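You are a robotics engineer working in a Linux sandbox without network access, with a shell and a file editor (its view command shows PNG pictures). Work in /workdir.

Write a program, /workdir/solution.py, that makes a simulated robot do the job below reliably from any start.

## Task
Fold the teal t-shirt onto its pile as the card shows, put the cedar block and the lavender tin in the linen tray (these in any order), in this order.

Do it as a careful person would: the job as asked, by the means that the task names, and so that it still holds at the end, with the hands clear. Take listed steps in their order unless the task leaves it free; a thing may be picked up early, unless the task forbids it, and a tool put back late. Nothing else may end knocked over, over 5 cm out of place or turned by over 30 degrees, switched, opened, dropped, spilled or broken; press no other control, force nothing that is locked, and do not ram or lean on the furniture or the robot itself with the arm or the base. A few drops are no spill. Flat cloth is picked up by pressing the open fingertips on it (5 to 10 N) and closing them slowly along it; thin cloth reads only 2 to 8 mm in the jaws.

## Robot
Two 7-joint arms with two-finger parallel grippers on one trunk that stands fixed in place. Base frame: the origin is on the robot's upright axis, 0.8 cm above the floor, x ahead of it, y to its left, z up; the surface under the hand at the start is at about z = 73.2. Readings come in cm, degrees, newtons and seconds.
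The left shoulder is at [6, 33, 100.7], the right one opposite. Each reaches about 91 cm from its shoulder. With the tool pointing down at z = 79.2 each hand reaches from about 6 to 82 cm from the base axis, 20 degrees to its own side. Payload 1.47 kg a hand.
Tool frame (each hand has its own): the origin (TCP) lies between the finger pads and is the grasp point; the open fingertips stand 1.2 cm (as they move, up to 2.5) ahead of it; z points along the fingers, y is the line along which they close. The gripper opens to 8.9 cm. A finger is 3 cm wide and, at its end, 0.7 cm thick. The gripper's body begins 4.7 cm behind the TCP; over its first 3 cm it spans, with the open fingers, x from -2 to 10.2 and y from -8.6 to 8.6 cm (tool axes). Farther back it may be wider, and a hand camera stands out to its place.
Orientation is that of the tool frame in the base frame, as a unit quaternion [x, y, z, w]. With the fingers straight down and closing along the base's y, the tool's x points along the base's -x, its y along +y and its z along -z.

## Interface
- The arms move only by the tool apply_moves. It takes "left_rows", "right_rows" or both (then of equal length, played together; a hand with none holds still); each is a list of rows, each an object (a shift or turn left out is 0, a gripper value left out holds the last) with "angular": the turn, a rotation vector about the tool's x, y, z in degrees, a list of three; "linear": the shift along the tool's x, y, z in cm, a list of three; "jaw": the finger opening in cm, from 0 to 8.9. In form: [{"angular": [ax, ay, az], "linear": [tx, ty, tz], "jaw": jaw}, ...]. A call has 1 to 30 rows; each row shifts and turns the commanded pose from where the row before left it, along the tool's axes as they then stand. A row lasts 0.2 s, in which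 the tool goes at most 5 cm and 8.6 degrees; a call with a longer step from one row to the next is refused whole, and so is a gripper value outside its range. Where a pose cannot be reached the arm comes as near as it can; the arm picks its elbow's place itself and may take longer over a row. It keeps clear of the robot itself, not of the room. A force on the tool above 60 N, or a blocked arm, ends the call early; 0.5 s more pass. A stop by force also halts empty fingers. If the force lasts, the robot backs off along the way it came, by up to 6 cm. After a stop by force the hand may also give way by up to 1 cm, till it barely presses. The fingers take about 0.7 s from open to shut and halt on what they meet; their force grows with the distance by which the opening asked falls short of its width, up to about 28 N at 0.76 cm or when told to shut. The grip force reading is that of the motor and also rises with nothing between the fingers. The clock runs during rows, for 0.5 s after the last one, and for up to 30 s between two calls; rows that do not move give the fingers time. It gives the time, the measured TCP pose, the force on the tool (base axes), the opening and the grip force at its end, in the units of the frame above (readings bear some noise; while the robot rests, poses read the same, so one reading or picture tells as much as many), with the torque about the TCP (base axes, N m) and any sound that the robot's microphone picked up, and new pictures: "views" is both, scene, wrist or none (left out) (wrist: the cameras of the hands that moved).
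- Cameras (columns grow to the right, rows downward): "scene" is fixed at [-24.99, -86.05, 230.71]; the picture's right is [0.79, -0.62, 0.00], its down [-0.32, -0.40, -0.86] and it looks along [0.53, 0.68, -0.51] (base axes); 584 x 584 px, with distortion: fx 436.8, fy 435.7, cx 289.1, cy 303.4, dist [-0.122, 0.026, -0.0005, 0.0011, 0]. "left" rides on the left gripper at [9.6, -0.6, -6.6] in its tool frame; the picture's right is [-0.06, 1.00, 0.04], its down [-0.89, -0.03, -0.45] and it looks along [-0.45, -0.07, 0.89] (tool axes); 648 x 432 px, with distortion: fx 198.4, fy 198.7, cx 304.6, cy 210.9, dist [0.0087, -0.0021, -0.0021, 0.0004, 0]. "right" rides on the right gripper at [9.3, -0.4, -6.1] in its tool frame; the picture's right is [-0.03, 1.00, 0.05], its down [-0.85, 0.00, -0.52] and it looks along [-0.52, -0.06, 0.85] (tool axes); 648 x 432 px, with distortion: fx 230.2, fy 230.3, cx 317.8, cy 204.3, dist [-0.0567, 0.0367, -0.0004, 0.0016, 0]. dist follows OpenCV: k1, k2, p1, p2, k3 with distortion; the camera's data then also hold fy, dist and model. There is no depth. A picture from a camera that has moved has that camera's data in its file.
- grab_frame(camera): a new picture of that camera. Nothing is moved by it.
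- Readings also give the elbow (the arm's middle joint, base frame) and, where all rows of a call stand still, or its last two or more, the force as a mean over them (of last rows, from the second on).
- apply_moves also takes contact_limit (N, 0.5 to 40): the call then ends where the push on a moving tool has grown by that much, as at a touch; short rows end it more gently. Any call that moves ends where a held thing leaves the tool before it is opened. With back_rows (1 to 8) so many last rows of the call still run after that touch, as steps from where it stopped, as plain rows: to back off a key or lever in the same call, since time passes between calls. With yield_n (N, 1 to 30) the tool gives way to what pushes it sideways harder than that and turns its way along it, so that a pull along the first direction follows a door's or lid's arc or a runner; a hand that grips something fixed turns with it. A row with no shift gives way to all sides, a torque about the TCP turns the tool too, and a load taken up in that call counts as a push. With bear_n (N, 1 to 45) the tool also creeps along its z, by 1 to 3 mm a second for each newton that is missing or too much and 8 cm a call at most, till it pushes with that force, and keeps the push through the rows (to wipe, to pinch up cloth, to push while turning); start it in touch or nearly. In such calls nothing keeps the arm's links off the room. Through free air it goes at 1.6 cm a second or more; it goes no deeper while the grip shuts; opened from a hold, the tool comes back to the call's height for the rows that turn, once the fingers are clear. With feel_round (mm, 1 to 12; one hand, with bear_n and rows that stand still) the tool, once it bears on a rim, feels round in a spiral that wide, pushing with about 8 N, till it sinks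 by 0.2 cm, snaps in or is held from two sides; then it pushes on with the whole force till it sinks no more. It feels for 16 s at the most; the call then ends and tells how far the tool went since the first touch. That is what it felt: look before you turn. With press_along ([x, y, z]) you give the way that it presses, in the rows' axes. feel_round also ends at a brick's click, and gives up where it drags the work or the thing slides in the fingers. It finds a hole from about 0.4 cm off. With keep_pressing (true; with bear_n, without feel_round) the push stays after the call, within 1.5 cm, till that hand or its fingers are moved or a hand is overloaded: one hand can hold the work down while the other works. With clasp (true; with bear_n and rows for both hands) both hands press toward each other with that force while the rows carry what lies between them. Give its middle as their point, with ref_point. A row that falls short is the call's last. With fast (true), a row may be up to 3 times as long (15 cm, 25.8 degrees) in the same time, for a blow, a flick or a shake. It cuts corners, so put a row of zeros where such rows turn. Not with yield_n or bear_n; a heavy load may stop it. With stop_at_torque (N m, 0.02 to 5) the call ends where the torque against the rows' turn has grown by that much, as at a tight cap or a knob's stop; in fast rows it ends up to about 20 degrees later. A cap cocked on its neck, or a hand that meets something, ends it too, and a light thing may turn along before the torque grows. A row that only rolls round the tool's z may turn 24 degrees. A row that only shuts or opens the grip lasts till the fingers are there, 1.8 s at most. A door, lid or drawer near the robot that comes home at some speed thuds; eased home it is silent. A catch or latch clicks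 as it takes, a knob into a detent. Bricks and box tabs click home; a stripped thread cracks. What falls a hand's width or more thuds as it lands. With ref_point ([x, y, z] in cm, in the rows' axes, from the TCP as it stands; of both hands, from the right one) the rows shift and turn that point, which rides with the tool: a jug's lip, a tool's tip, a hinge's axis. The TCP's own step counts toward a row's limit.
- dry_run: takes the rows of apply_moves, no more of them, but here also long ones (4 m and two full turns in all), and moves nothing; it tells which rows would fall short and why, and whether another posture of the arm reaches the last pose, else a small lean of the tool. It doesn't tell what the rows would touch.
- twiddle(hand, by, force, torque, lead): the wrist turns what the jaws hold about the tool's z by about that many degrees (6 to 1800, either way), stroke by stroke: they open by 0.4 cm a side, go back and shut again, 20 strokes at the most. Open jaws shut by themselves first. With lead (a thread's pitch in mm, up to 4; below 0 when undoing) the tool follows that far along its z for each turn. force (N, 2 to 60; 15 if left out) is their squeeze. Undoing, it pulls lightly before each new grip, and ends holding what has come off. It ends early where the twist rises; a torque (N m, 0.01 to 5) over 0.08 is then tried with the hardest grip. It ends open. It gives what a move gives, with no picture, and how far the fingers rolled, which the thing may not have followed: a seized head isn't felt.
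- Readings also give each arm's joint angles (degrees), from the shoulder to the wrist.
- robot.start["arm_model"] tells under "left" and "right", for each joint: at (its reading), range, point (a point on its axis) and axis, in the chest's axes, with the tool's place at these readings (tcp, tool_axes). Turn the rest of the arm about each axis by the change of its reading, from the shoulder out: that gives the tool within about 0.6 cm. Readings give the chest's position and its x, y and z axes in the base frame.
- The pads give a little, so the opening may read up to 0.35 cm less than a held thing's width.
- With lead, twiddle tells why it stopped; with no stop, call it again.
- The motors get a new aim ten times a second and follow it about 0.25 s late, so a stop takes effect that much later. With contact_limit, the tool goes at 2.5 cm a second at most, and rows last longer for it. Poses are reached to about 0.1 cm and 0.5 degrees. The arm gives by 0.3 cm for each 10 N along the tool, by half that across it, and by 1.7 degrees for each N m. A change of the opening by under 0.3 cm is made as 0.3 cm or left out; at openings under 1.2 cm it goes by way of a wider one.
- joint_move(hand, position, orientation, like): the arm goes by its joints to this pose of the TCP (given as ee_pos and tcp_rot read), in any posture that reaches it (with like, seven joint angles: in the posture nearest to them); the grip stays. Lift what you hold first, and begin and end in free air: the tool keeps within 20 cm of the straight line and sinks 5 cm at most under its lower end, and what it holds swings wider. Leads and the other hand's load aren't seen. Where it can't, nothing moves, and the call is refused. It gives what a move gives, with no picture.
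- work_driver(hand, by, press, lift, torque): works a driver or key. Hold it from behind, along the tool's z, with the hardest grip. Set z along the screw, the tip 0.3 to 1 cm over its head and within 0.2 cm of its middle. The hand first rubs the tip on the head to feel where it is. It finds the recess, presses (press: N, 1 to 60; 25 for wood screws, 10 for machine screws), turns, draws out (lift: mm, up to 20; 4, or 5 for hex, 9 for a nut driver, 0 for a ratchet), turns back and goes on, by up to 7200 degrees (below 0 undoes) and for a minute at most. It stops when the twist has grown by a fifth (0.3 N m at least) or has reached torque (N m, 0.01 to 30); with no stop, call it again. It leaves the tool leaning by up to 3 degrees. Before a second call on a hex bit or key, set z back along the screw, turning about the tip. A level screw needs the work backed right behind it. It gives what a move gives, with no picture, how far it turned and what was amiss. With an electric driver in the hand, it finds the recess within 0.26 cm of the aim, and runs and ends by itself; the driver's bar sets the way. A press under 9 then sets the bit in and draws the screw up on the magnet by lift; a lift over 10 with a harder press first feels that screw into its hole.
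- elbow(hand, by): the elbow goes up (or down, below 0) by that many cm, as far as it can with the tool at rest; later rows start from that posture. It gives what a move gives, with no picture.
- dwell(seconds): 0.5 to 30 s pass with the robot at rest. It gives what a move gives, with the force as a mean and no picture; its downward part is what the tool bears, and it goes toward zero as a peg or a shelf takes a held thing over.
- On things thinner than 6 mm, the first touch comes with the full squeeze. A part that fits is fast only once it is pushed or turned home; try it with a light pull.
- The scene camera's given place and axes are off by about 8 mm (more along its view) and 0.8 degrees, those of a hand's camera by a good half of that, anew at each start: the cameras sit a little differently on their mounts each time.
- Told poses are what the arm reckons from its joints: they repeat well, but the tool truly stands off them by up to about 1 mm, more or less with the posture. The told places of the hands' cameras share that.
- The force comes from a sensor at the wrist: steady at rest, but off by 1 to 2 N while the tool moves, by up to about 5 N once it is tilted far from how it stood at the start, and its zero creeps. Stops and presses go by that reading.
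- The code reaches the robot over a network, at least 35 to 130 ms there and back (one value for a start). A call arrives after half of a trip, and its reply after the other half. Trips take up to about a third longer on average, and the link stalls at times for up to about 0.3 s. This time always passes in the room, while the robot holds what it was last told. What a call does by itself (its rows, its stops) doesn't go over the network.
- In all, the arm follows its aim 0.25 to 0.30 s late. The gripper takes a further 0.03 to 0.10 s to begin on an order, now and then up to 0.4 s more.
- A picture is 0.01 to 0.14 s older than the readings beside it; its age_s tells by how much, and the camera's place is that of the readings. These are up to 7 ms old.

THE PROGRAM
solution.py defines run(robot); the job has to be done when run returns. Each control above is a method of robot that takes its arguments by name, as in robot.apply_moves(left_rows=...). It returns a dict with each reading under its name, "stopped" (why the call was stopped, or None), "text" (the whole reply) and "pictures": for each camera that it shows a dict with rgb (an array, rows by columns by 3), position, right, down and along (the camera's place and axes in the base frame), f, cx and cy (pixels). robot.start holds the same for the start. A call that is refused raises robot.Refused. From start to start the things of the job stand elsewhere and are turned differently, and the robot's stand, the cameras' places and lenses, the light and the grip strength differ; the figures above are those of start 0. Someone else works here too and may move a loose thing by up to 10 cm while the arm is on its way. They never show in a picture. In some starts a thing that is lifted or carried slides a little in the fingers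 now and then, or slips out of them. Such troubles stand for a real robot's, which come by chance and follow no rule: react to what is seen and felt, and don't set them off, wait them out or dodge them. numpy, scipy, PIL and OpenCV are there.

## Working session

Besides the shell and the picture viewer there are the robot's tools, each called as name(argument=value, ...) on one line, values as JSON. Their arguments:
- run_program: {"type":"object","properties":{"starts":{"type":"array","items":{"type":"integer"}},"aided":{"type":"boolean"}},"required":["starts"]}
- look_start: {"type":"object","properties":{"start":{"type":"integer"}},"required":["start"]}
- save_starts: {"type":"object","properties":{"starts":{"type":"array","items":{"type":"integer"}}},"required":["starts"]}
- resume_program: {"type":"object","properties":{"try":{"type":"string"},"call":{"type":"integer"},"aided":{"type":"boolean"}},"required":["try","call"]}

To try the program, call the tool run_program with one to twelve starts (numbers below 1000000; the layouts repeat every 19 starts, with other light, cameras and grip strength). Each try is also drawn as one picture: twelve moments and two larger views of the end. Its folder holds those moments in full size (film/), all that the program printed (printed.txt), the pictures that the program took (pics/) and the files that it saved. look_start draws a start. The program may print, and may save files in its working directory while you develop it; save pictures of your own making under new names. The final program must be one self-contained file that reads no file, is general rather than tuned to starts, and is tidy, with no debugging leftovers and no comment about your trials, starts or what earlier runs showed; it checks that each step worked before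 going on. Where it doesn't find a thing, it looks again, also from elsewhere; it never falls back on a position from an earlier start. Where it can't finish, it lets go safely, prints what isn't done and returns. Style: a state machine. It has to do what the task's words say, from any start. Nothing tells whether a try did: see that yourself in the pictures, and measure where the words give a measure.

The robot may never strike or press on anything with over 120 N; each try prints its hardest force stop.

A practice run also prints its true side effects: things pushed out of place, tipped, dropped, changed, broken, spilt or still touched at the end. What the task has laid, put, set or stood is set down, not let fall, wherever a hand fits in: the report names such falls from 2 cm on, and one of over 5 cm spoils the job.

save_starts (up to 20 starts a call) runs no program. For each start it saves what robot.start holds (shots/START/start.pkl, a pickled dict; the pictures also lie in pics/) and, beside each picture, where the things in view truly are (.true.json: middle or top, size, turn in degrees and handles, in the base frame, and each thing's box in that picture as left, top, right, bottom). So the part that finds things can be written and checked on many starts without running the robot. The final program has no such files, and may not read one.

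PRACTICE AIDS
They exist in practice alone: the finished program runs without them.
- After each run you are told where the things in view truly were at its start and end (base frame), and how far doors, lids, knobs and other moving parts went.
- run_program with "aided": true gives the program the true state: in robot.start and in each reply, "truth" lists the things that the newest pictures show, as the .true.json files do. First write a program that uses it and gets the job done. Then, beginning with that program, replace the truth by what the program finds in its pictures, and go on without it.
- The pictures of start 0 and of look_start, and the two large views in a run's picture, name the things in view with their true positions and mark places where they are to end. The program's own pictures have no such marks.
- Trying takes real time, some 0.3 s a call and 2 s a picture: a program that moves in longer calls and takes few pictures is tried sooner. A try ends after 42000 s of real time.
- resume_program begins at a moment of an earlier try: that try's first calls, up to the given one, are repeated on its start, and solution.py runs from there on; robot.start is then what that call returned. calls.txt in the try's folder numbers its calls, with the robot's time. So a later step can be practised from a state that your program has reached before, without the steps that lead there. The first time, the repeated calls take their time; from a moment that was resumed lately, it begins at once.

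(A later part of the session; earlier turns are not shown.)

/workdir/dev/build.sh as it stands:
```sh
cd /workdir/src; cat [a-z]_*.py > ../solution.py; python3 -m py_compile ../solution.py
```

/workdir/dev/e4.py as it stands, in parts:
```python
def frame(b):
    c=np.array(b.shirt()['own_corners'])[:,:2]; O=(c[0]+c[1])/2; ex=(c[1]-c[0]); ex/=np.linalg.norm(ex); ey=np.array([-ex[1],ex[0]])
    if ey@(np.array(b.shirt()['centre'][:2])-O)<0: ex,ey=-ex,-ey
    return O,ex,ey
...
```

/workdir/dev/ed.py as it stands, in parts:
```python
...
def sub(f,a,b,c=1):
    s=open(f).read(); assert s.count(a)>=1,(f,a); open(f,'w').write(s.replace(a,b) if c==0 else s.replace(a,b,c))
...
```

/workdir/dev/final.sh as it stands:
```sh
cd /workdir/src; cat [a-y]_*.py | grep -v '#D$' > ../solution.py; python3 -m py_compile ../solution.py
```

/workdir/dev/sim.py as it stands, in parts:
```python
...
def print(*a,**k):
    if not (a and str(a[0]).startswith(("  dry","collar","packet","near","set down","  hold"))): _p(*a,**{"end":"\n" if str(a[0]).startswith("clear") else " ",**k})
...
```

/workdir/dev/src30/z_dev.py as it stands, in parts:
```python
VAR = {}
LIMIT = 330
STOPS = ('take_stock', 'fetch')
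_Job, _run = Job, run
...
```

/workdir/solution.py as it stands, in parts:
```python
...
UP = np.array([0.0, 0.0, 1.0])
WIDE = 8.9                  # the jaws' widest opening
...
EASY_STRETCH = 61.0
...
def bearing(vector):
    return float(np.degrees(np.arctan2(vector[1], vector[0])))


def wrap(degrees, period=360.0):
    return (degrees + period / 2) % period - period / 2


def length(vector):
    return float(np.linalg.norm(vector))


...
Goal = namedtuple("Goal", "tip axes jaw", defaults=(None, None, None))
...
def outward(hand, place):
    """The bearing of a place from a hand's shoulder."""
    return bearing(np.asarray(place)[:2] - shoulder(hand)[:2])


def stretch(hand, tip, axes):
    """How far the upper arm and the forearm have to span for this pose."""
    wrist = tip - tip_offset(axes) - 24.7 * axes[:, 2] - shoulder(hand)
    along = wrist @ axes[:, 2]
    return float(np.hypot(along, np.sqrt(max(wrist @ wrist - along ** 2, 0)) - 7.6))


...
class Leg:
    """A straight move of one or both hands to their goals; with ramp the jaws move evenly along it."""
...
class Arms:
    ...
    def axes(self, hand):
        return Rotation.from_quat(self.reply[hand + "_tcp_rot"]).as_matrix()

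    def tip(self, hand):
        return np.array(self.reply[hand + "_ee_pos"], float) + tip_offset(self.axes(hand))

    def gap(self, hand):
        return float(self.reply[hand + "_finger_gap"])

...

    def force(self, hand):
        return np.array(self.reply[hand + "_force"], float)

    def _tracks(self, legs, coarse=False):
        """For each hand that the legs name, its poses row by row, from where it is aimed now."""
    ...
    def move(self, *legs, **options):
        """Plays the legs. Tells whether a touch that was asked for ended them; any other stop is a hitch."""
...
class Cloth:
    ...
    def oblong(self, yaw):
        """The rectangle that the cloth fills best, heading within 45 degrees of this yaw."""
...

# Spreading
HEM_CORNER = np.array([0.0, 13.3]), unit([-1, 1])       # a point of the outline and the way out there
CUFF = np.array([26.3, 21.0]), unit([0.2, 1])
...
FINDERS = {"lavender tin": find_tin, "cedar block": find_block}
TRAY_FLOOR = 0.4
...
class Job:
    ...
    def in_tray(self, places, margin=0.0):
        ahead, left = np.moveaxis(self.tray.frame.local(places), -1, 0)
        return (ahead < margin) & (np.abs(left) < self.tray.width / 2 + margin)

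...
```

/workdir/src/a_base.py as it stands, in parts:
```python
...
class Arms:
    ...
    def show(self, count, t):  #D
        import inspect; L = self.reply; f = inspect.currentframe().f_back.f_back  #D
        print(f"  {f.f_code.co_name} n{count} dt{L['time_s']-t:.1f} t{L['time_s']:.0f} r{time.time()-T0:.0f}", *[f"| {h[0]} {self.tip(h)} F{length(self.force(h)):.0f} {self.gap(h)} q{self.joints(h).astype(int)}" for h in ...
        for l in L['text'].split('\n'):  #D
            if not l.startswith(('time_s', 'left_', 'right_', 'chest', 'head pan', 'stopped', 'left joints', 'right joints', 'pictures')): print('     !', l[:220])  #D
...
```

```bash
cd /workdir && cat src/e_fold.py src/f_things.py
```

```text
    # ------------------------------------------------------------ states: getting to know the table

    def survey(self):
        """Calibrates the hands' cameras and finds the table's near edge and its height."""
        for hand in HANDS:
            self.arms.swing(hand, camera_at([54, 25 * SIDE[hand], self.z + 42]))
        shots = []
        for x, y, height, yaw, tilt in (58, 25, 34, -65, 35), (62, 30, 34, 45, 5), (45, 22, 36, 0, 62), (54, 22, 48, 0, 34):
            goals = {hand: camera_at([x, y * SIDE[hand], self.z + height], yaw * SIDE[hand], tilt) for hand in HANDS}
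            self.arms.move(Leg(goals), Leg({}, rows=2), views="wrist")
            shots += [(hand, self.arms.reply["pictures"][hand]) for hand in HANDS]
        self.errors = mount_errors(shots)
        self.casts = {hand: colour_cast(picture) for hand, picture in shots[-2:]}
        views = [View(picture, self.errors[hand], self.casts[hand]) for hand, picture in shots[-2:]]
        keep('survey', (shots, views, self.robot.start.get('truth', []) + self.arms.reply.get('truth', [])))  #D
        edge = find_table_edge(views, self.z)
        patch = Patch(edge, (0, 42), (-40, 50), 4)
        bare = patch.depth(np.all([is_wood(view.top(patch, self.z)) for view in views], axis=0))
        room = np.minimum(bare, 6) - 0.05 * np.linalg.norm(edge.local(patch.places) - [12, 0], axis=-1)
        place = patch.places[np.unravel_index(np.argmax(room), patch.shape)]
        hand = "left" if place[1] > 0 else "right"
        self.arms.move(Leg({OTHER[hand]: self.parked(OTHER[hand])}))
        self.z = self.touch(hand, place, self.z)
        self.work = find_table_edge(views, self.z)
        self.table = Patch(self.work, (-5, 48), (-70, 70), 5)
        return self.find_room

    def find_room(self):
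        """Finds the pile in its tray and the small things, and takes the room between them to work in."""
        self.pile = self.seek("pile", lambda view: find_pile(view, self.table, self.z + PILE_HEIGHT, self.work.yaw),
                              self.work.world([14, -36]), self.work.world([(14, -55), (14, -15)]))
        self.look_at_pile()
        for name in FINDERS:
            self.seek_thing(name)
        right, left = self.room()
        least = right + np.clip((left - right) / 2 + 1, 21, 24)
        middle = np.clip(self.work.local([55, 0])[1], least, np.clip(left - 21, least, right + 31))
        self.work = Frame(self.work.world([0, middle]), self.work.yaw)
        print('z', round(self.z, 2), 'work', self.work.origin, self.work.yaw, 'room', round(right - middle, 1), round(left - middle, 1), 'pile', self.pile.frame.origin, self.pile.frame.yaw, self.pile.size, *[t.frame.origin for t in self.things.values()])  #D
        return self.inspect

    # ------------------------------------------------------------ states: the shirt

    def inspect(self):
        """Sees how the shirt lies, and so whether the last step worked, and chooses the next one."""
        self.cloth, self.lie = self.look_at_cloth(), None
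        if self.is_barred(self.cloth.rim).mean() > 0.7:
            return self.fetch
        if self.folds:
            return self.judge_folds
        return self.judge_lie if self.cloth.area > 0.45 * SHIRT_AREA else self.untangle

    def judge_folds(self):
        """Goes on folding if the shirt is an oblong of the size that its folds should give, else begins anew."""
        frame, (long, wide), filled = self.oblong = self.cloth.oblong(self.oblong.frame.yaw)
        askew = abs(wrap(frame.yaw - self.work.yaw))
        print('oblong', self.oblong.size, round(filled, 2), self.work.local(frame.origin), round(askew))  #D
        if self.folds == 3 and 16 < long < 20.5 and 13 < wide < 17 and filled > 0.85:
            return self.stack
        if 31 < long < 37 and 13 < wide < 16.5 and filled > 0.85:
            self.folds = 2
            hem = self.work.local(frame.world([-long / 2, 0]))[0]
            return self.fold_hem if askew < 29 and 2 < hem < 7 else self.turn_strip
        self.folds = 0
        return self.judge_lie

    def judge_lie(self):
        """Fits the shirt's pattern to the cloth, and chooses the step that brings it nearer to flat and face down."""
        lie, misfit = fit_lie(self.cloth, folded=False)
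        if misfit > 0.5:
            lie, misfit = fit_lie(self.cloth, folded=True)
        creases = -lie.beyond(np.array([(0, 0), NECK]))
        askew = abs(wrap(lie.frame.yaw - self.work.yaw - 90 * lie.open_side))
        print('misfit', round(misfit, 2), 'yaw', round(wrap(lie.frame.yaw - self.work.yaw)), 'crease', creases)  #D
        if misfit < 0.35 and askew < 22 and 2 < creases.min() and creases.max() < 14:
            self.lie = lie
            if misfit < 0.3 and self.is_well_spread():
                return self.fold_side
        elif self.laid:
            self.lie = self.laid
        elif misfit < 0.5:
            self.lie = lie
            if lie.beyond(HEM_CORNER[0] * [(1, 1), (1, -1)]).max() > -15:
                return self.hang_by_cuffs
        return self.spread if self.lie and self.spreads < 4 else self.untangle

    def first_crease(self):
        """Two places on the spread shirt's first crease, and how much too far it is from the neck and the free hem."""
        shirt, out = self.lie.frame, self.lie.open_side * self.lie.frame.left
        alongs = np.arange(2.0, 29)
        edge = [shirt.local(self.cloth.edge(shirt.world([along, 0]), -out))[1] for along in alongs]
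        crease = shirt.world(np.column_stack([CREASE_ALONG, np.polyval(np.polyfit(alongs, edge, 1), CREASE_ALONG)]))
        to_neck = (self.lie.neck(self.cloth).origin - crease[1]) @ out
        to_hem = (self.cloth.edge(crease[0] + 5 * out, out) - crease[0]) @ out
        return crease, np.array([to_neck - NECK_TO_CREASE, to_hem - STRIP_WIDTHS[0] - FLAP_WIDTH])

    def is_well_spread(self):
        """Whether the shirt lies face down, with its first crease where it belongs; trims the next spread by it."""
        side, (_, surplus) = self.lie.open_side, self.first_crease()
        darkness, _ = front_neckline(self.cloth, self.lie.neck(self.cloth), side * np.linspace(32, 70, 18), (1, 1))
        self.trims[side] = np.clip(self.trims[side] - 0.7 * surplus, -1.5, [3.5, 2])
        print('NOTE', 'UD'[int(darkness < 0.03)], *surplus.round(1))  #D
        return darkness < FRONT_DARKNESS and -1.3 < surplus[0] < 1.2 and -1.5 < surplus[1] < 2

    def is_barred(self, places):
        """Whether the tray or a small thing is too near these places for a finger."""
        near = [np.linalg.norm(places - thing.frame.origin, axis=-1) < 5 for thing in self.things.values()]
        return self.in_tray(places, 2.5) | np.any(near, axis=0)

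    def can_pinch(self, place, out):
        """Whether there is table under this place, and room for the finger that starts toward the cloth's edge."""
        return self.work.local(place)[0] > 1.5 and not self.is_barred(np.array([place, place + 4 * out])).any()

    def is_free(self, point):
        """Whether this point of the outline is on the cloth's rim, with no other layer on or under it."""
        bare = self.lie.is_bare(point) or abs(self.lie.beyond(point)) < 4
        return bare and -6 < self.cloth.depth(self.lie.place(point)) < 2.5

    def untangle(self):
        """Hangs the shirt from its lowest tip by turns, till two far tips are in the hands, and lays it out."""
        cloth, self.spreads, self.laid = self.cloth, 0, None
        holder = "left" if self.work.local(cloth.middle)[1] > 0 else "right"
        rim = cloth.rim[::4]
        merit = cloth.pointedness(rim) - 0.03 * np.maximum(np.linalg.norm(rim - shoulder(holder)[:2], axis=1) - 70, 0)
        cuffs = [self.lie.place(cuff) for cuff in CUFF[0] * [(1, 1), (1, -1)] if self.lie and self.is_free(cuff)]
        for cuff in cuffs:
            merit += np.linalg.norm(rim - cuff, axis=1) < 3
        grips = (self.tip_grip(holder, cloth, tip, least=20) for tip in rim[np.argsort(-merit)])
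        grip = next((grip for grip in grips if self.can_pinch(grip.place, grip.out)), None)
        if not grip:
            return self.fetch
        self.arms.move(Leg({OTHER[holder]: self.parked(OTHER[holder]),
                            holder: Goal(at(grip.place, self.z + 14), grip.axes, 5.0)}))
        self.take({holder: grip}, 5.0)
        self.carry([holder], Leg({holder: self.carried(holder, self.arms.tip(holder) + 9 * UP)}),
                   Leg({holder: self.carried(holder, self.spot(20, self.work.local(grip.place)[1], 38))}))
        for round_ in range(4):
            free, side = OTHER[holder], SIDE[holder]
            self.carry([holder],
                       Leg({holder: self.carried(holder, self.spot(17, -13 * side, 46)), free: self.parked(free)}),
                       Leg({}, rows=2),
                       Leg({holder: self.carried(holder, self.spot(19, 18 * side, 16))}),
                       Leg({holder: self.carried(holder, self.spot(21, 30 * side, 14))}, step=3.5))
            self.unwind(free)
            views = self.look({free: camera_at(self.spot(11, -6 * side, 34), 15 * side, 36)})
            keep('trail', (views, self.work, self.z, self.arms.reply.get('truth')))  #D
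            cloth = Cloth(views, self.table, self.z + 0.5)
            rim = cloth.rim[side * self.work.local(cloth.rim)[:, 1] < 24][::2]
            if not len(rim):
                raise Hitch("the shirt does not trail on the table")
            distance = np.linalg.norm(rim - self.work.world([21, 45 * side]), axis=1)
            tip = rim[np.argmax(distance + 12 * cloth.pointedness(rim))]
            print('trail', self.work.local(tip), round(length(tip - self.arms.tip(holder)[:2]), 1))  #D
            if not self.pinch({free: self.tip_grip(free, cloth, tip)}):
                self.let_go({free: np.zeros(2)})
                continue
            self.carry(HANDS, Leg({free: Goal(self.arms.tip(free) + 4 * UP)}), Leg(self.both(14, 0, 32, 26)))
            if (cuffs or round_ > 0) and (self.tauten() > 36 or round_ == 3):
                return self.lay_out
            self.arms.move(Leg({holder: Goal(self.arms.tip(holder) + 0.1 * UP, None, 5.0)}, rows=2))
            holder = free
        raise Hitch("no two far tips were found")

    def tauten(self):
        """Moves the hands apart till the cloth between them is taut, and tells how far apart they are."""
        self.carry(HANDS, Leg(self.both(14, 0, 32, 44)), contact_limit=3)
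        print('span', round(length(self.arms.tip("left") - self.arms.tip("right")), 1))  #D
        return length(self.arms.tip("left") - self.arms.tip("right"))

    def hang_by_cuffs(self):
        """Lifts the shirt by both cuffs, so that its body falls straight."""
        if not all(self.is_free(CUFF[0] * [1, side]) for side in (1, -1)):
            return self.untangle
        spots = sorted((self.side_spots(side)[0] for side in (1, -1)), key=lambda spot: -spot[0][1])
        if length(spots[0][0] - spots[1][0]) < 28 or not all(self.can_pinch(*spot) for spot in spots):
            return self.untangle
        grips = self.pair_axes(dict(zip(HANDS, spots)), 0, 0)
        legs = [Leg({hand: Goal(at(grip.place - 2 * grip.out, self.z + 5), None, 0.0) for hand, grip in grips.items()}),
                Leg(self.both(14, 0, 32, 32))]
        if not self.arms.can_move(*self.approach(grips), *legs):
            return self.untangle
        self.take(grips, 4.0)
        self.carry(HANDS, *legs)
        span = self.tauten() - 2.5
        right, left = self.room()
        middle = min(max((left + right) / 2, right + 24.5), left - 20.5)
        self.carry(HANDS, Leg(self.both(34, 1, 32, span)), Leg({}), Leg(self.both(31, 1, 25, span), rows=2),
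                   Leg(self.both(6, middle, 1.2, span), step=3.5))
        self.let_go(dict.fromkeys(HANDS, np.zeros(2)))
        return self.inspect

    def lay_out(self):
        """Draws the shirt that hangs between the hands over the table's edge."""
        span = length(self.arms.tip("left") - self.arms.tip("right")) - 2.5
        self.carry(HANDS, Leg(self.both(-5, 1, 32, span)), Leg({}), Leg(self.both(-5, 1, 14, span), rows=2),
                   Leg(self.both(31, 4, 1.2, span), step=3.5))
        self.let_go({hand: SIDE[hand] * self.work.left for hand in HANDS}, sweep=0)
        return self.inspect

    def side_spots(self, side):
        """Where to pinch the cuff and the hem's corner on this side of the shirt, each with the way to the edge."""
        spots, points = [], self.cloth.points
        for (corner, normal), held, flesh in ((CUFF, CUFF_HOLD, 1.5), (HEM_CORNER, HEM_HOLD, 1.2)):
            rim, *near = self.lie.place(np.array([corner, corner + 0.1 * normal, corner + [0, 0.1],
                                                  corner + 0.1 * (held - corner)]) * [1, side])
            pointing, out, inward = (np.array(near) - rim) * 10 / self.lie.scale
            cost = (np.linalg.norm(points - self.cloth.corner(rim, pointing) - inward, axis=1)
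                    + 4 * np.maximum(flesh + 0.5 * self.misses - self.cloth.depth(points), 0)
                    + 4 * np.maximum(2.5 - self.work.local(points)[:, 0], 0))
            spots.append((points[np.argmin(cost)], out))
        return spots

    def side_holds(self):
        """The ways to hold a free side of the shirt, best first: the hand on the cuff and each hand's spot."""
        holds = []
        for side in 1, -1:
            if all(self.is_free(mark[0] * [1, side]) for mark in (CUFF, HEM_CORNER)):
                for cuff_hand in HANDS:
                    spots = dict(zip((cuff_hand, OTHER[cuff_hand]), self.side_spots(side)))
                    across = spots["left"][0] - spots["right"][0]
                    askew = abs(wrap(bearing(across) - 90 - self.work.yaw))
                    slack = abs(SIDE_LENGTH - length(across))
                    if askew < 98: print('  hold', side, cuff_hand, 'len', round(length(across), 1), [self.can_pinch(*spot) for spot in spots.values()])  #D
                    if askew < 98 and slack < 8 and all(self.can_pinch(*spot) for spot in spots.values()):
                        effort = askew + 10 * slack + 3 * SIDE[cuff_hand] * self.spot(38, 0, 0)[1]
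                        holds.append((effort, cuff_hand, spots))
        return [hold[1:] for hold in sorted(holds, key=lambda hold: hold[0])]

    def pair_axes(self, spots, tilt, skew):
        """Grips for both hands at these spots; where they are one behind the other, the nearer hand tilts away."""
        grips = {}
        for hand, (place, out) in spots.items():
            least = tilt if unit(spots[OTHER[hand]][0] - place)[0] > 0.7 else min(tilt, PINCH_TILT)
            grips[hand] = Grip(place, grip_axes(hand, at(place, self.z), bearing(out), least, skew), out)
        return grips

    def laying(self, grips, cuff_hand, paths):
        """The legs that hang the shirt from one side, turn that side across the table and follow these paths."""
        collar = SIDE[cuff_hand]
< truncated lines 240-316 >
            strip = Frame(hem + share * shift, frame.yaw + share * angle)
            yaw = strip.yaw + 0.15 * angle * (1 - share)
            return Leg({hand: Goal(at(strip.world([along, 0]), self.z + height),
                                   aim(yaw - TURN_SKEW * SIDE[hand], TURN_TILT), jaw)
                        for hand, (along, jaw) in roles.items()}, step=2.5 if height < 1 else 4.8)

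        self.arms.move(leg(0, 7), leg(0, 0.7))
        self.oblong = Oblong(Frame(hem, frame.yaw + 0.8 * angle), None, None)
        self.arms.move(Leg({}, rows=3), *[leg(share, 0.7) for share in np.linspace(0, 1, 23)[1:]],
                       bear_n=3, press_along=(aim(0, TURN_TILT).T @ -UP).tolist())
        self.arms.move(leg(1, 6))
        return self.inspect

    def fold_hem(self):
        """Draws the shirt nearer by the corners of its hem, lifts them, and lays them on the collar as it then lies."""
        cloth, (frame, (long, _), _) = self.cloth, self.oblong
        strip = Frame(cloth.between_sides(frame, 3 - long / 2) - 3 * frame.ahead, frame.yaw)
        nearer = Frame(strip.world([-HEM_PULL, 0]), strip.yaw)
        grips, drawn, targets = {}, {}, {}
        for hand, side in SIDE.items():
            inside = cloth.edge(strip.world([3, 0]), side * strip.left) - HEM_INSET * side * strip.left
            place = cloth.edge(inside + 2 * strip.ahead, -strip.ahead) + HEM_BITE * strip.ahead
            grips[hand] = Grip(place, aim(0.6 * wrap(strip.yaw) + 85 * side, -PINCH_TILT), -strip.ahead)
            drawn[hand] = grips[hand]._replace(place=place - HEM_PULL * strip.ahead)
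            targets[hand] = [long + HEM_OVER, 0] + strip.local(place) * [-1, 1]

        def folding(yaw):
            ends = {hand: grips[hand]._replace(place=Frame(nearer.origin, yaw).world(targets[hand])) for hand in HANDS}
            return self.arc(drawn, ends, 2.0, 14)

        self.take(grips, HEM_BITE + 1.7)
        self.folds = 3
        self.carry(HANDS, Leg({hand: Goal(at(grips[hand].place - strip.ahead, self.z + 1.2)) for hand in HANDS}),
                   Leg({hand: Goal(at(drawn[hand].place, self.z + 1.2)) for hand in HANDS}, step=2.5), Leg({}),
                   *folding(strip.yaw)[:7], Leg({}))
        collar_end = Cloth([self.view(hand) for hand in HANDS],
                           Patch(nearer, (long - 12, long + 5), (-16, 16), 8), self.z + 0.6)
        middle = np.mean([collar_end.between_sides(nearer, long - back) for back in (4, 5, 6, 7)], axis=0)
        print('NOTE drift', round(nearer.local(middle)[1], 1))  #D
        self.carry(HANDS, *folding(bearing(middle - nearer.origin))[7:])
        self.let_go(dict.fromkeys(HANDS, unit(middle - nearer.origin)))
        return self.inspect

    def stacking(self, yaw, roll):
        """The grip on the folded shirt's crease, the legs that lay it face up on the pile, and those that leave it."""
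        packet, pile = self.oblong.frame, self.pile.frame
        place = self.cloth.edge(packet.origin, -packet.ahead) + CREASE_BITE * packet.ahead
        first_yaw = wrap(yaw - pile.yaw + packet.yaw + 180)

        def over(ahead, height, lean, jaw=None):
            tip = at(pile.world([FOLDED_SIZE[0] / 2 - HANG + ahead, 0]), self.pile.top + height)
            return Leg({"right": Goal(tip, leaning(aim(yaw, 0), pile.yaw, min(lean, roll)), jaw)},
                       rows=3 if jaw else 1, step=2.5, ramp=True)

        halfway = at((2 * place + pile.origin) / 3, self.pile.top + HANG + 4)
        legs = [Leg({"right": Goal(at(place + packet.ahead, self.z + 6), aim(first_yaw, 0), 0.0)}, step=2.5),
                Leg({"right": Goal(at(place + 6 * packet.ahead, self.z + HANG + 2))}, step=2.5),
                Leg({"right": Goal(halfway, aim((first_yaw + yaw) / 2, 0))}), *[over(*stage) for stage in LAYING]]
        away = [over(-1, 2.6, roll, 3.5), over(-5.5, 2.8, roll), over(-5, 10, 15)]
        return {"right": Grip(place, leaning(aim(first_yaw, 0), packet.yaw, CREASE_LEAN), -packet.ahead)}, legs, away

    def stack(self):
        """Takes the folded shirt by its crease, turns it face up and lays it on the pile."""
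        self.look_at_pile()
        swing = self.pile.frame.yaw - self.oblong.frame.yaw + 180
        yaws = sorted(wrap(self.pile.frame.yaw + np.array([90, -90])), key=lambda yaw: abs(yaw) + abs(wrap(yaw - swing)))
        ways = [self.stacking(yaw, roll) for roll in (45, 30, 15) for yaw in yaws]
        self.arms.move(Leg({"right": Goal(at(self.oblong.frame.world([-5, 0]), self.z + 16), aim(0, 0))}))
        for grips, legs, away in ways:
            if self.arms.can_move(*self.approach(grips), *legs, *away):
                self.take(grips, CREASE_BITE + 2.15)
                self.carry(grips, *legs)
                self.arms.move(*away)
                self.smoothed = False
                return self.check_stack
        raise Hitch("the arm finds no way onto the pile")

    def check_stack(self):
        """Sees whether the shirt lies on the pile as the card shows; if not, it is folded anew."""
        pile, patch = self.pile.frame, Patch.around(self.pile.frame.origin, 30, 8)
        view = self.look_down(pile.origin, 34)
        cloth = self.cloth = Cloth([view], patch, self.pile.top + 1.5)
        frame, size, filled = cloth.oblong(pile.yaw)
        rim = pile.local(cloth.rim)
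        neck = Frame(cloth.edge(frame.origin, frame.ahead) - 0.5 * frame.ahead, frame.yaw)
        darkness, off_centre = front_neckline(cloth, neck, np.linspace(-70, 70, 36), (1.5, 3.5))
        uncovered = (is_pink(view.top(patch, self.pile.top)) & self.in_tray(patch.places)
                     & (pile.local(patch.places)[..., 0] > -FOLDED_SIZE[0] / 2))
        leeway = LEEWAY if self.smoothed else LEEWAY + 0.5
        self.report(view); print('NOTE neck', round(darkness, 2), round(off_centre, 1), 'pink', uncovered.sum() // 64, 'out', round(cloth.sticking_out(frame), 1))  #D
        neat = (np.abs(size - FOLDED_SIZE).max() < leeway and filled > 0.84 and cloth.sticking_out(frame) < leeway
                and np.abs(np.array([rim.max(axis=0), -rim.min(axis=0)]) - FOLDED_SIZE / 2).max() < leeway
                and abs(wrap(frame.yaw - pile.yaw)) < 8 and uncovered.sum() < 45 * patch.scale ** 2
                and darkness > FRONT_DARKNESS and abs(off_centre) < leeway + 0.3)
        if not neat:
            return self.fetch
        return self.take_stock if self.smoothed else self.smooth

    def smooth(self):
        """Pats the shirt on the pile flat."""
        pile = self.pile.frame

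        def over(place, height, step=4.8):
            tip = at(pile.world(place), self.pile.top + height)
            return Leg({"right": Goal(tip, aim(pile.yaw, 0), PAT_JAW)}, step=step)

        for place in PATS:
            self.arms.move(over(place, 5), over(place, 2.5))
            self.arms.move(over(place, 0.2, 0.4), contact_limit=PAT_FORCE)
            self.arms.move(over(place, 5))
        self.smoothed = True
        return self.check_stack

    def fetch(self):
        """Takes the shirt by feel, where it lies on something else, and trails it out in the free room."""
        cloth, self.folds, self.spreads, self.laid = self.cloth, 0, 0, None
        places = cloth.points[::9]
        on_pile = np.all(np.abs(self.pile.frame.local(places)) < self.pile.size / 2 - 3, axis=1)
        merit = np.minimum(cloth.depth(places), 4) + 3 * (on_pile | ~self.is_barred(places)) - 0.05 * places[:, 0]
        place = places[np.argmax(merit)]
        hand = "left" if self.work.local(place)[1] > 0 else "right"
        grip = Grip(place, reaching(hand, at(place, self.z), outward(hand, place)), None)
        self.arms.move(Leg({OTHER[hand]: self.parked(OTHER[hand]), hand: Goal(at(place, self.z + 20), grip.axes, 5.0)}),
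                       Leg({hand: Goal(at(place, self.z + 9))}))
        self.arms.move(Leg({hand: Goal(at(place, self.z))}, step=0.4), contact_limit=3)
        self.squeeze({hand: grip}, 5.0)
        self.carry([hand], Leg({hand: Goal(at(place, self.z + 20))}, step=2),
                   Leg({hand: self.carried(hand, at(place, self.z + 44))}))
        self.trail(hand, -SIDE[hand])
        return self.inspect

    # ------------------------------------------------------------ states: the block and the tin

    def take_stock(self):
        """Looks into the tray and chooses the nearest thing that is not in it yet."""
        def finder(view):
            tray = find_tray(view, self.z, self.pile)
            return tray and (view, tray)

        view, self.tray = self.seek("tray", finder, self.tray.frame.world([-15, 0]))
        patch = Patch(self.tray.frame, (-14, 2), (-15, 15), 8)
        seen = {name: find(view, patch, self.z + TRAY_FLOOR, self.in_tray(patch.places)) for name, find in FINDERS.items()}
        self.stowed = {name: thing for name, thing in seen.items() if thing}
        print('stowed', {n: (self.tray.frame.local(t.frame.origin), t.size) for n, t in self.stowed.items()})  #D
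        missing = [name for name in FINDERS if name not in self.stowed]
        if not missing:
            return None
        self.wanted = min(missing, key=lambda name: self.things[name].frame.origin[1])
        self.seek_thing(self.wanted)
        return self.pick

    def pick_axes(self, hand, thing):
        """Axes at which this hand closes on the thing's narrow way; the right hand tilts as it has to in the tray."""
        easy = outward(hand, thing.frame.origin)
        yaw = easy + wrap(thing.frame.yaw - easy, 180) * (thing.size[0] > thing.size[1])
        return aim(yaw, STOW_TILT) if hand == "right" else reaching(hand, at(thing.frame.origin, self.z), yaw)

    def pick(self):
        """Takes the wanted thing: with the right hand if that reaches it well, else with the left."""
        thing = self.things[self.wanted]
        place, axes = at(thing.frame.origin, self.z), self.pick_axes("right", thing)
        handy = abs(wrap(bearing(axes[:, 2]) - outward("right", place))) < 45 and stretch("right", place, axes) < EASY_STRETCH
        hand = "right" if handy or place[1] < -15 else "left"
        self.lift_hands()
        self.arms.move(Leg({OTHER[hand]: self.parked(OTHER[hand])}))
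        for _ in range(4):
            place, axes = thing.frame.origin, self.pick_axes(hand, thing)
            view, = self.look({hand: Goal(at(place - 14 * axes[:2, 2], self.z + 7), axes, WIDE)})
            keep('near', ([view], self.work, self.z, self.arms.reply.get('truth')))  #D
            thing = FINDERS[self.wanted](view, Patch.around(place, 15, 8), self.z, True)
            if not thing:
                raise Hitch(f"the {self.wanted} is no longer where it was")
            self.things[self.wanted] = thing
            print('near', hand, thing.frame.origin, round(thing.frame.yaw), thing.size, *[(t['centre'], t['yaw']) for t in self.robot.dry_run(left_rows=[{}]).get('truth', []) if t['name'] == self.wanted])  #D
            if length(thing.frame.origin - place) < 1.5 and abs(self.pick_axes(hand, thing)[:, 1] @ axes[:, 1]) > 0.97:
                break
        axes = self.pick_axes(hand, thing)
        tip = at(thing.frame.origin - 2 * axes[:2, 2], self.z + 0.3)
        self.arms.move(Leg({hand: Goal(tip + 3.5 * UP, axes, min(thing.size[1] + 2.8, WIDE))}))
        if self.arms.move(Leg({hand: Goal(tip)}, step=0.5), contact_limit=4) and self.arms.tip(hand)[2] > self.z + 0.8:
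            raise Hitch(f"the fingers came down on the {self.wanted}")
        self.arms.move(Leg({hand: Goal(tip + 0.05 * UP, None, 0.0)}, rows=6, ramp=True))
        self.carrier = hand
        self.bring(Leg({hand: Goal(at(tip, self.z + CARRY_HEIGHT))}, step=1.5))
        return self.stow if hand == "right" else self.pass_on

    def bring(self, *legs):
        self.arms.move(*legs)
        if self.arms.gap(self.carrier) < 1.4:
            raise Hitch(f"the {self.wanted} is not in the fingers")

    def set_down(self, floor):
        """Lowers what is carried till it stands, lets go of it and lifts the hand."""
        hand, tip = self.carrier, self.arms.tip(self.carrier)
        if not self.arms.move(Leg({hand: Goal(at(tip, floor + 1.2))}, step=0.5),
                              Leg({hand: Goal(at(tip, floor - 1))}, step=0.2), contact_limit=3):
            raise Hitch(f"the {self.wanted} found no ground")
        tip = self.arms.tip(hand)
        print('set down at', round(tip[2] - floor, 2))  #D
        self.carrier = None
        self.arms.move(Leg({hand: Goal(tip + 0.05 * UP, None, min(self.arms.gap(hand) + 1.8, WIDE))}, rows=4, ramp=True),
                       Leg({}), Leg({hand: Goal(tip + 3 * UP)}, rows=2), Leg({hand: Goal(at(tip, self.z + 15))}))

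    def pass_on(self):
        """Sets the thing down in the middle, turned so that the right hand can take it."""
        place = self.work.world([14, np.clip(self.work.local([60, 4])[1], -10, 14)])
        axes = self.arms.axes("left")
        swing = wrap(outward("right", place) - 20 - bearing(axes[:, 0]))
        self.bring(Leg({"left": Goal(at(place, self.z + CARRY_HEIGHT), turn("z", swing) @ axes)}, step=3))
        self.set_down(self.z)
        self.things[self.wanted] = self.things[self.wanted]._replace(frame=Frame(place, bearing(axes[:, 0]) + swing))
        return self.pick

    def stow(self):
        """Carries the thing over the tray's side wall into the free room behind the pile and sets it down."""
        tray, half = self.tray.frame, self.tray.width / 2
        taken = [tray.local(thing.frame.origin)[1] for thing in self.stowed.values()]
        left = 4.6 if taken and taken[0] < 0 else -4.6
        ahead = -self.things[self.wanted].size[0] / 2 - 2.2
        axes = aim(tray.yaw, STOW_TILT)
        self.bring(*[Leg({"right": Goal(at(tray.world([ahead, side]), self.z + CARRY_HEIGHT), axes)}, step=3)
                     for side in (half + 9, left)])
        self.set_down(self.z + TRAY_FLOOR)
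        return self.take_stock

    # ------------------------------------------------------------ after a hitch

    def recover(self):
        """Sets down what the hands hold, cloth in the middle of the free room, and lifts them."""
        if self.carrier and self.arms.gap(self.carrier) > 1.4:
            self.set_down(self.z)
        self.carrier = None
        holders = [hand for hand in HANDS if self.arms.jaw[hand] == 0 and self.holding([hand])
                   and self.arms.tip(hand)[2] > self.z + 5][:1]
        for hand in [hand for hand in HANDS if hand not in holders]:
            tip = self.arms.tip(hand)
            with suppress(Hitch):
                self.arms.move(Leg({hand: Goal(tip + 0.4 * UP, None, max(self.arms.jaw[hand], 4.0))}, rows=3),
                               Leg({hand: Goal(at(tip, max(tip[2], self.z + 15)))}))
        for hand in holders:
            self.arms.swing(OTHER[hand], self.parked(OTHER[hand]))
            self.arms.swing(hand, self.carried(hand, self.spot(20, 0, 42)))
            self.trail(hand, SIDE[hand])
```

```bash
cd /workdir && sed -n 236,320p src/e_fold.py; cat dev/ed.py; cat dev/st.py
```

```text
    def laying(self, grips, cuff_hand, paths):
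        """The legs that hang the shirt from one side, turn that side across the table and follow these paths."""
        collar = SIDE[cuff_hand]
        across = grips["left"].place - grips["right"].place
        yaw = wrap(bearing(across) - 90 - self.work.yaw)
        span = np.clip(length(across) - 0.8, 21.5, 24.5)
        middle = self.work.local((grips["left"].place + grips["right"].place + self.cloth.middle) / 3)
        tracks = {}
        for hand, path in zip((cuff_hand, OTHER[cuff_hand]), paths):
            grip, top = grips[hand], path[0][1]
            start = wrap(bearing(grip.axes[:, 1]) + 90 - self.work.yaw)
            final = np.sign(start - yaw) * (90 - SKEW)

            def goal(ahead, left, height, share=1.0):
                axes = aim(self.work.yaw + start + (final - start) * share, 20 * (final * SIDE[hand] < 0))
                axes = blend(grip.axes, axes, share)
                tip = self.spot(ahead, left, height) + tip_offset(axes) - axes @ grip.axes.T @ tip_offset(grip.axes)
                return within_reach(hand, Goal(tip, axes, 0.0), FULL_STRETCH - 1.5)

            def turning(centre, height, share):
                return goal(*centre + SIDE[hand] * span / 2 * heading(90 + yaw * (1 - share)), height, share)

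            tracks[hand] = [Goal(at(grip.place, self.z + 4), None, 0.0),
                            turning(middle, top - 18, 0.2), turning(np.array([8, -4 * collar]), top - 2, 0.7),
                            *[goal(ahead, SIDE[hand] * span / 2 - 3 * collar, height) for ahead, height in path]]
        legs = [Leg(dict(zip(tracks, goals)), rows=2, step=4 if index < 6 else 3)
                for index, goals in enumerate(zip(*tracks.values()))]
        return legs[:5], legs[5:8] + [Leg({})] + legs[8:]

    def spread(self):
        """Lifts the shirt by one side, spreads it across the table and folds that side in."""
        def choices():
            for cuff_hand, spots in self.side_holds():
                *paths, centre = self.over_edge(cuff_hand)
                for tilt, skew in POSTURES:
                    grips = self.pair_axes(spots, tilt, skew)
                    lifting, drawing = self.laying(grips, cuff_hand, paths)
                    if self.arms.can_move(*self.approach(grips), *lifting, *drawing):
                        print('spread', cuff_hand, 'centre', round(centre, 1), 'askew', round(wrap(bearing(grips['left'].place - grips['right'].place) - 90 - self.work.yaw)), tilt, skew)  #D
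                        yield grips, lifting, drawing, centre, SIDE[cuff_hand]

        choice = next(choices(), None)
        if not choice:
            return self.untangle
        grips, lifting, drawing, centre, collar = choice
        self.take(grips, 3.8)
        self.laid = None
        self.carry(HANDS, *lifting)
        self.carry(HANDS, *drawing)
        self.let_go(dict.fromkeys(HANDS, -self.work.ahead))
        self.spreads += 1
        hem = self.work.world([centre, -17 * collar])
        self.laid = Lie(*hem, self.work.yaw + 90 * collar, -90 * collar, NECK_TO_CREASE)
        return self.inspect

    def fold_side(self):
        """Folds the other side with its sleeve in, as far from the first crease as the pile is wide."""
        shirt, side = self.lie.frame, self.lie.open_side
        out = side * shirt.left
        done, (at_neck, at_hem) = self.first_crease()
        crease = done + np.outer(STRIP_WIDTHS + [min(at_neck / 2, at_hem), at_neck / 2], out)
        places = {hand: place for hand, (place, _) in zip(HANDS[::side], self.side_spots(side))}
        grips = self.pair_axes({hand: (places[hand], out) for hand in HANDS}, 0, SKEW)
        ends = self.pair_axes({hand: (mirrored(places[hand], crease) + 2 * out, -out) for hand in HANDS}, 0, SKEW)
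        self.take(grips, 3.5)
        self.folds, self.laid, self.oblong = 2, None, Oblong(shirt, None, None)
        self.carry(HANDS, *self.arc(grips, ends, 1.5, 8))
        self.let_go(dict.fromkeys(HANDS, -out))
        return self.inspect

    def turn_strip(self):
        """Presses one hand on the collar and one on the hem, and slides the shirt round till its hem is nearest."""
        frame, (long, _), _ = self.oblong
        collar = 1 if wrap(frame.yaw - self.work.yaw) > 0 else -1
        angle = wrap(self.work.yaw / 2 + STRIP_ASKEW * collar - frame.yaw)
        hem = frame.world([-long / 2, 0])
        shift = self.work.world([HEM_AHEAD, np.clip(self.work.local([50, -HEM_ASIDE * collar])[1], -9, 9)]) - hem
        roles = dict(zip(HANDS[::collar], zip((long - 2.8, 4.5), TURN_JAWS)))

        def leg(share, height):
            strip = Frame(hem + share * shift, frame.yaw + share * angle)
            yaw = strip.yaw + 0.15 * angle * (1 - share)
            return Leg({hand: Goal(at(strip.world([along, 0]), self.z + height),
                                   aim(yaw - TURN_SKEW * SIDE[hand], TURN_TILT), jaw)
A,B,C,D,E,F,Z=['/workdir/src/'+n+'.py' for n in 'a_base b_eyes c_shirt d_job e_fold f_things z_dev'.split()]
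def sub(f,a,b,c=1):
    s=open(f).read(); assert s.count(a)>=1,(f,a); open(f,'w').write(s.replace(a,b) if c==0 else s.replace(a,b,c))
def between(f,a,b,new):
    s=open(f).read(); i=s.index(a); j=s.index(b,i+1); open(f,'w').write(s[:i]+new+s[j:])
"""st.py RUN [starts]: one line a start"""
import sys,glob,re
for d in sorted(glob.glob(f'/workdir/runs/{int(sys.argv[1]):03d}_*'),key=lambda d:int(d.split('start')[1].split('_')[0])):
    s=d.split('start')[1]
    if sys.argv[2:] and s not in sys.argv[2:]: continue
    o=[]; t=0
    for l in open(d+'/printed.txt'):
        l=re.sub(r' +',' ',l.strip()).replace('[ ','[').replace(' ]',']'); w=l.split()
        if not w: continue
        if w[0]=='STATE':
            t=w[3]
            if w[1] not in('inspect','survey','find_room','spread','lay_out','judge_lie','judge_folds'): o.append('>'+{'untangle':'U','fold_far_side':'FAR','fold_side':'SIDE','hang_by_cuffs':'C','check_stack':'','smooth':'PAT','turn_strip':'TURN','fold_hem':'HEM'}.get(w[1],w[1]))
        elif w[0]=='misfit': o.append('m'+w[1])
        elif w[0]=='spread': o.append(f">S{w[1][0]}{w[5]}")
        elif w[0]=='oblong': o.append(' '.join(w[1:4]))
        elif w[0] in('HITCH','HITCH2','CRASH','Hitch'): o.append('!'+re.sub(r'stopped in row \d+ |; the commanded.*','',l[6:])[:70]+'!')
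        elif w[0]=='on': o.append(l[8:])
        elif w[0]=='TRUE' and o and 'yaw' in o[-1]: o.append('top'+w[2])
        elif w[0] in('span','NOTE','Not'): o.append(' '.join(w[w[0]!='Not':]))
    print(s+':',*o,'t',t)
```

```bash
cd /workdir/dev && cat > e29.py <<'EOF'
from ed import *
sub(E,"""        for x, y, height, yaw, tilt in (58, 25, 34, -65, 35), (62, 30, 34, 45, 5), (45, 22, 36, 0, 62), (54, 22, 48, 0, 34):""","""        for x, y, height, yaw, tilt in SURVEY:""")
sub(D,"""# Spreading
""","""SURVEY = (58, 25, 34, -65, 35), (62, 30, 34, 45, 5), (45, 22, 36, 0, 62), (54, 22, 48, 0, 34)   # x, y, height, yaw, tilt

# Spreading
""")
sub(E,"""        swing = self.pile.frame.yaw - self.oblong.frame.yaw + 180
        yaws = sorted(wrap(self.pile.frame.yaw + np.array([90, -90])), key=lambda yaw: abs(yaw) + abs(wrap(yaw - swing)))""",
"""        pile = self.pile.frame
        swing = pile.yaw - self.oblong.frame.yaw + 180
        yaws = sorted(wrap(pile.yaw + np.array([90, -90])), key=lambda yaw: abs(yaw) + abs(wrap(yaw - swing)))""")
sub(F,"""        seen = {name: find(view, patch, self.z + TRAY_FLOOR, self.in_tray(patch.places)) for name, find in FINDERS.items()}""",
"""        inside = self.in_tray(patch.places)
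        seen = {name: find(view, patch, self.z + TRAY_FLOOR, inside) for name, find in FINDERS.items()}""")
sub(F,"""        handy = abs(wrap(bearing(axes[:, 2]) - outward("right", place))) < 45 and stretch("right", place, axes) < EASY_STRETCH
""","""        handy = (abs(wrap(bearing(axes[:, 2]) - outward("right", place))) < 45
                 and stretch("right", place, axes) < EASY_STRETCH)
""")
sub(F,"""        tip = self.arms.tip(hand)
        print('set down""","""        tip, jaw = self.arms.tip(hand), min(self.arms.gap(hand) + 1.8, WIDE)
        print('set down""")
sub(F,"""        self.arms.move(Leg({hand: Goal(tip + 0.05 * UP, None, min(self.arms.gap(hand) + 1.8, WIDE))}, rows=4, ramp=True),
                       Leg({}), Leg""","""        self.arms.move(Leg({hand: Goal(tip + 0.05 * UP, None, jaw)}, rows=4, ramp=True), Leg({}),
                       Leg""")
sub(A,"""    def force(self, hand):
        return np.array(self.reply[hand + "_force"], float)

""","")
sub(A,"length(self.force(h))","length(L[h + '_force'])")
sub(Z,"LIMIT = 330","LIMIT = 1100")
sub(Z,"STOPS = ('take_stock', 'fetch')","STOPS = ()")
EOF
python3 e29.py; cd ..; sh dev/final.sh; awk 'length>120 {print FNR": "$0}' solution.py; python3 -m pyflakes solution.py 2>&1 | head; sh dev/build.sh; cat dev/s.sh
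```

```text
680: SURVEY = (58, 25, 34, -65, 35), (62, 30, 34, 45, 5), (45, 22, 36, 0, 62), (54, 22, 48, 0, 34)   # x, y, height, yaw, tilt
python3.13: No module named pyflakes
V=1 python3 /workdir/dev/s1.py "$@" 2>&1 | sed 's/strip \[[^c]*//; s/the arm would meet the other arm//; s/  */ /g' | tr -d '\n' | sed 's/ t [0-9]*/\n/g' | cut -c1-260
```

```bash
cd /workdir/dev && python3 - <<'EOF'
from ed import *
sub(D,"""SURVEY = (58, 25, 34, -65, 35), (62, 30, 34, 45, 5), (45, 22, 36, 0, 62), (54, 22, 48, 0, 34)   # x, y, height, yaw, tilt
""","""# The left camera's x, y, height, yaw and tilt for the first pictures; the right one mirrors them.
SURVEY = (58, 25, 34, -65, 35), (62, 30, 34, 45, 5), (45, 22, 36, 0, 62), (54, 22, 48, 0, 34)
""")
EOF
cd ..; sh dev/build.sh; wc -l solution.py
```

```text
1626 solution.py
```

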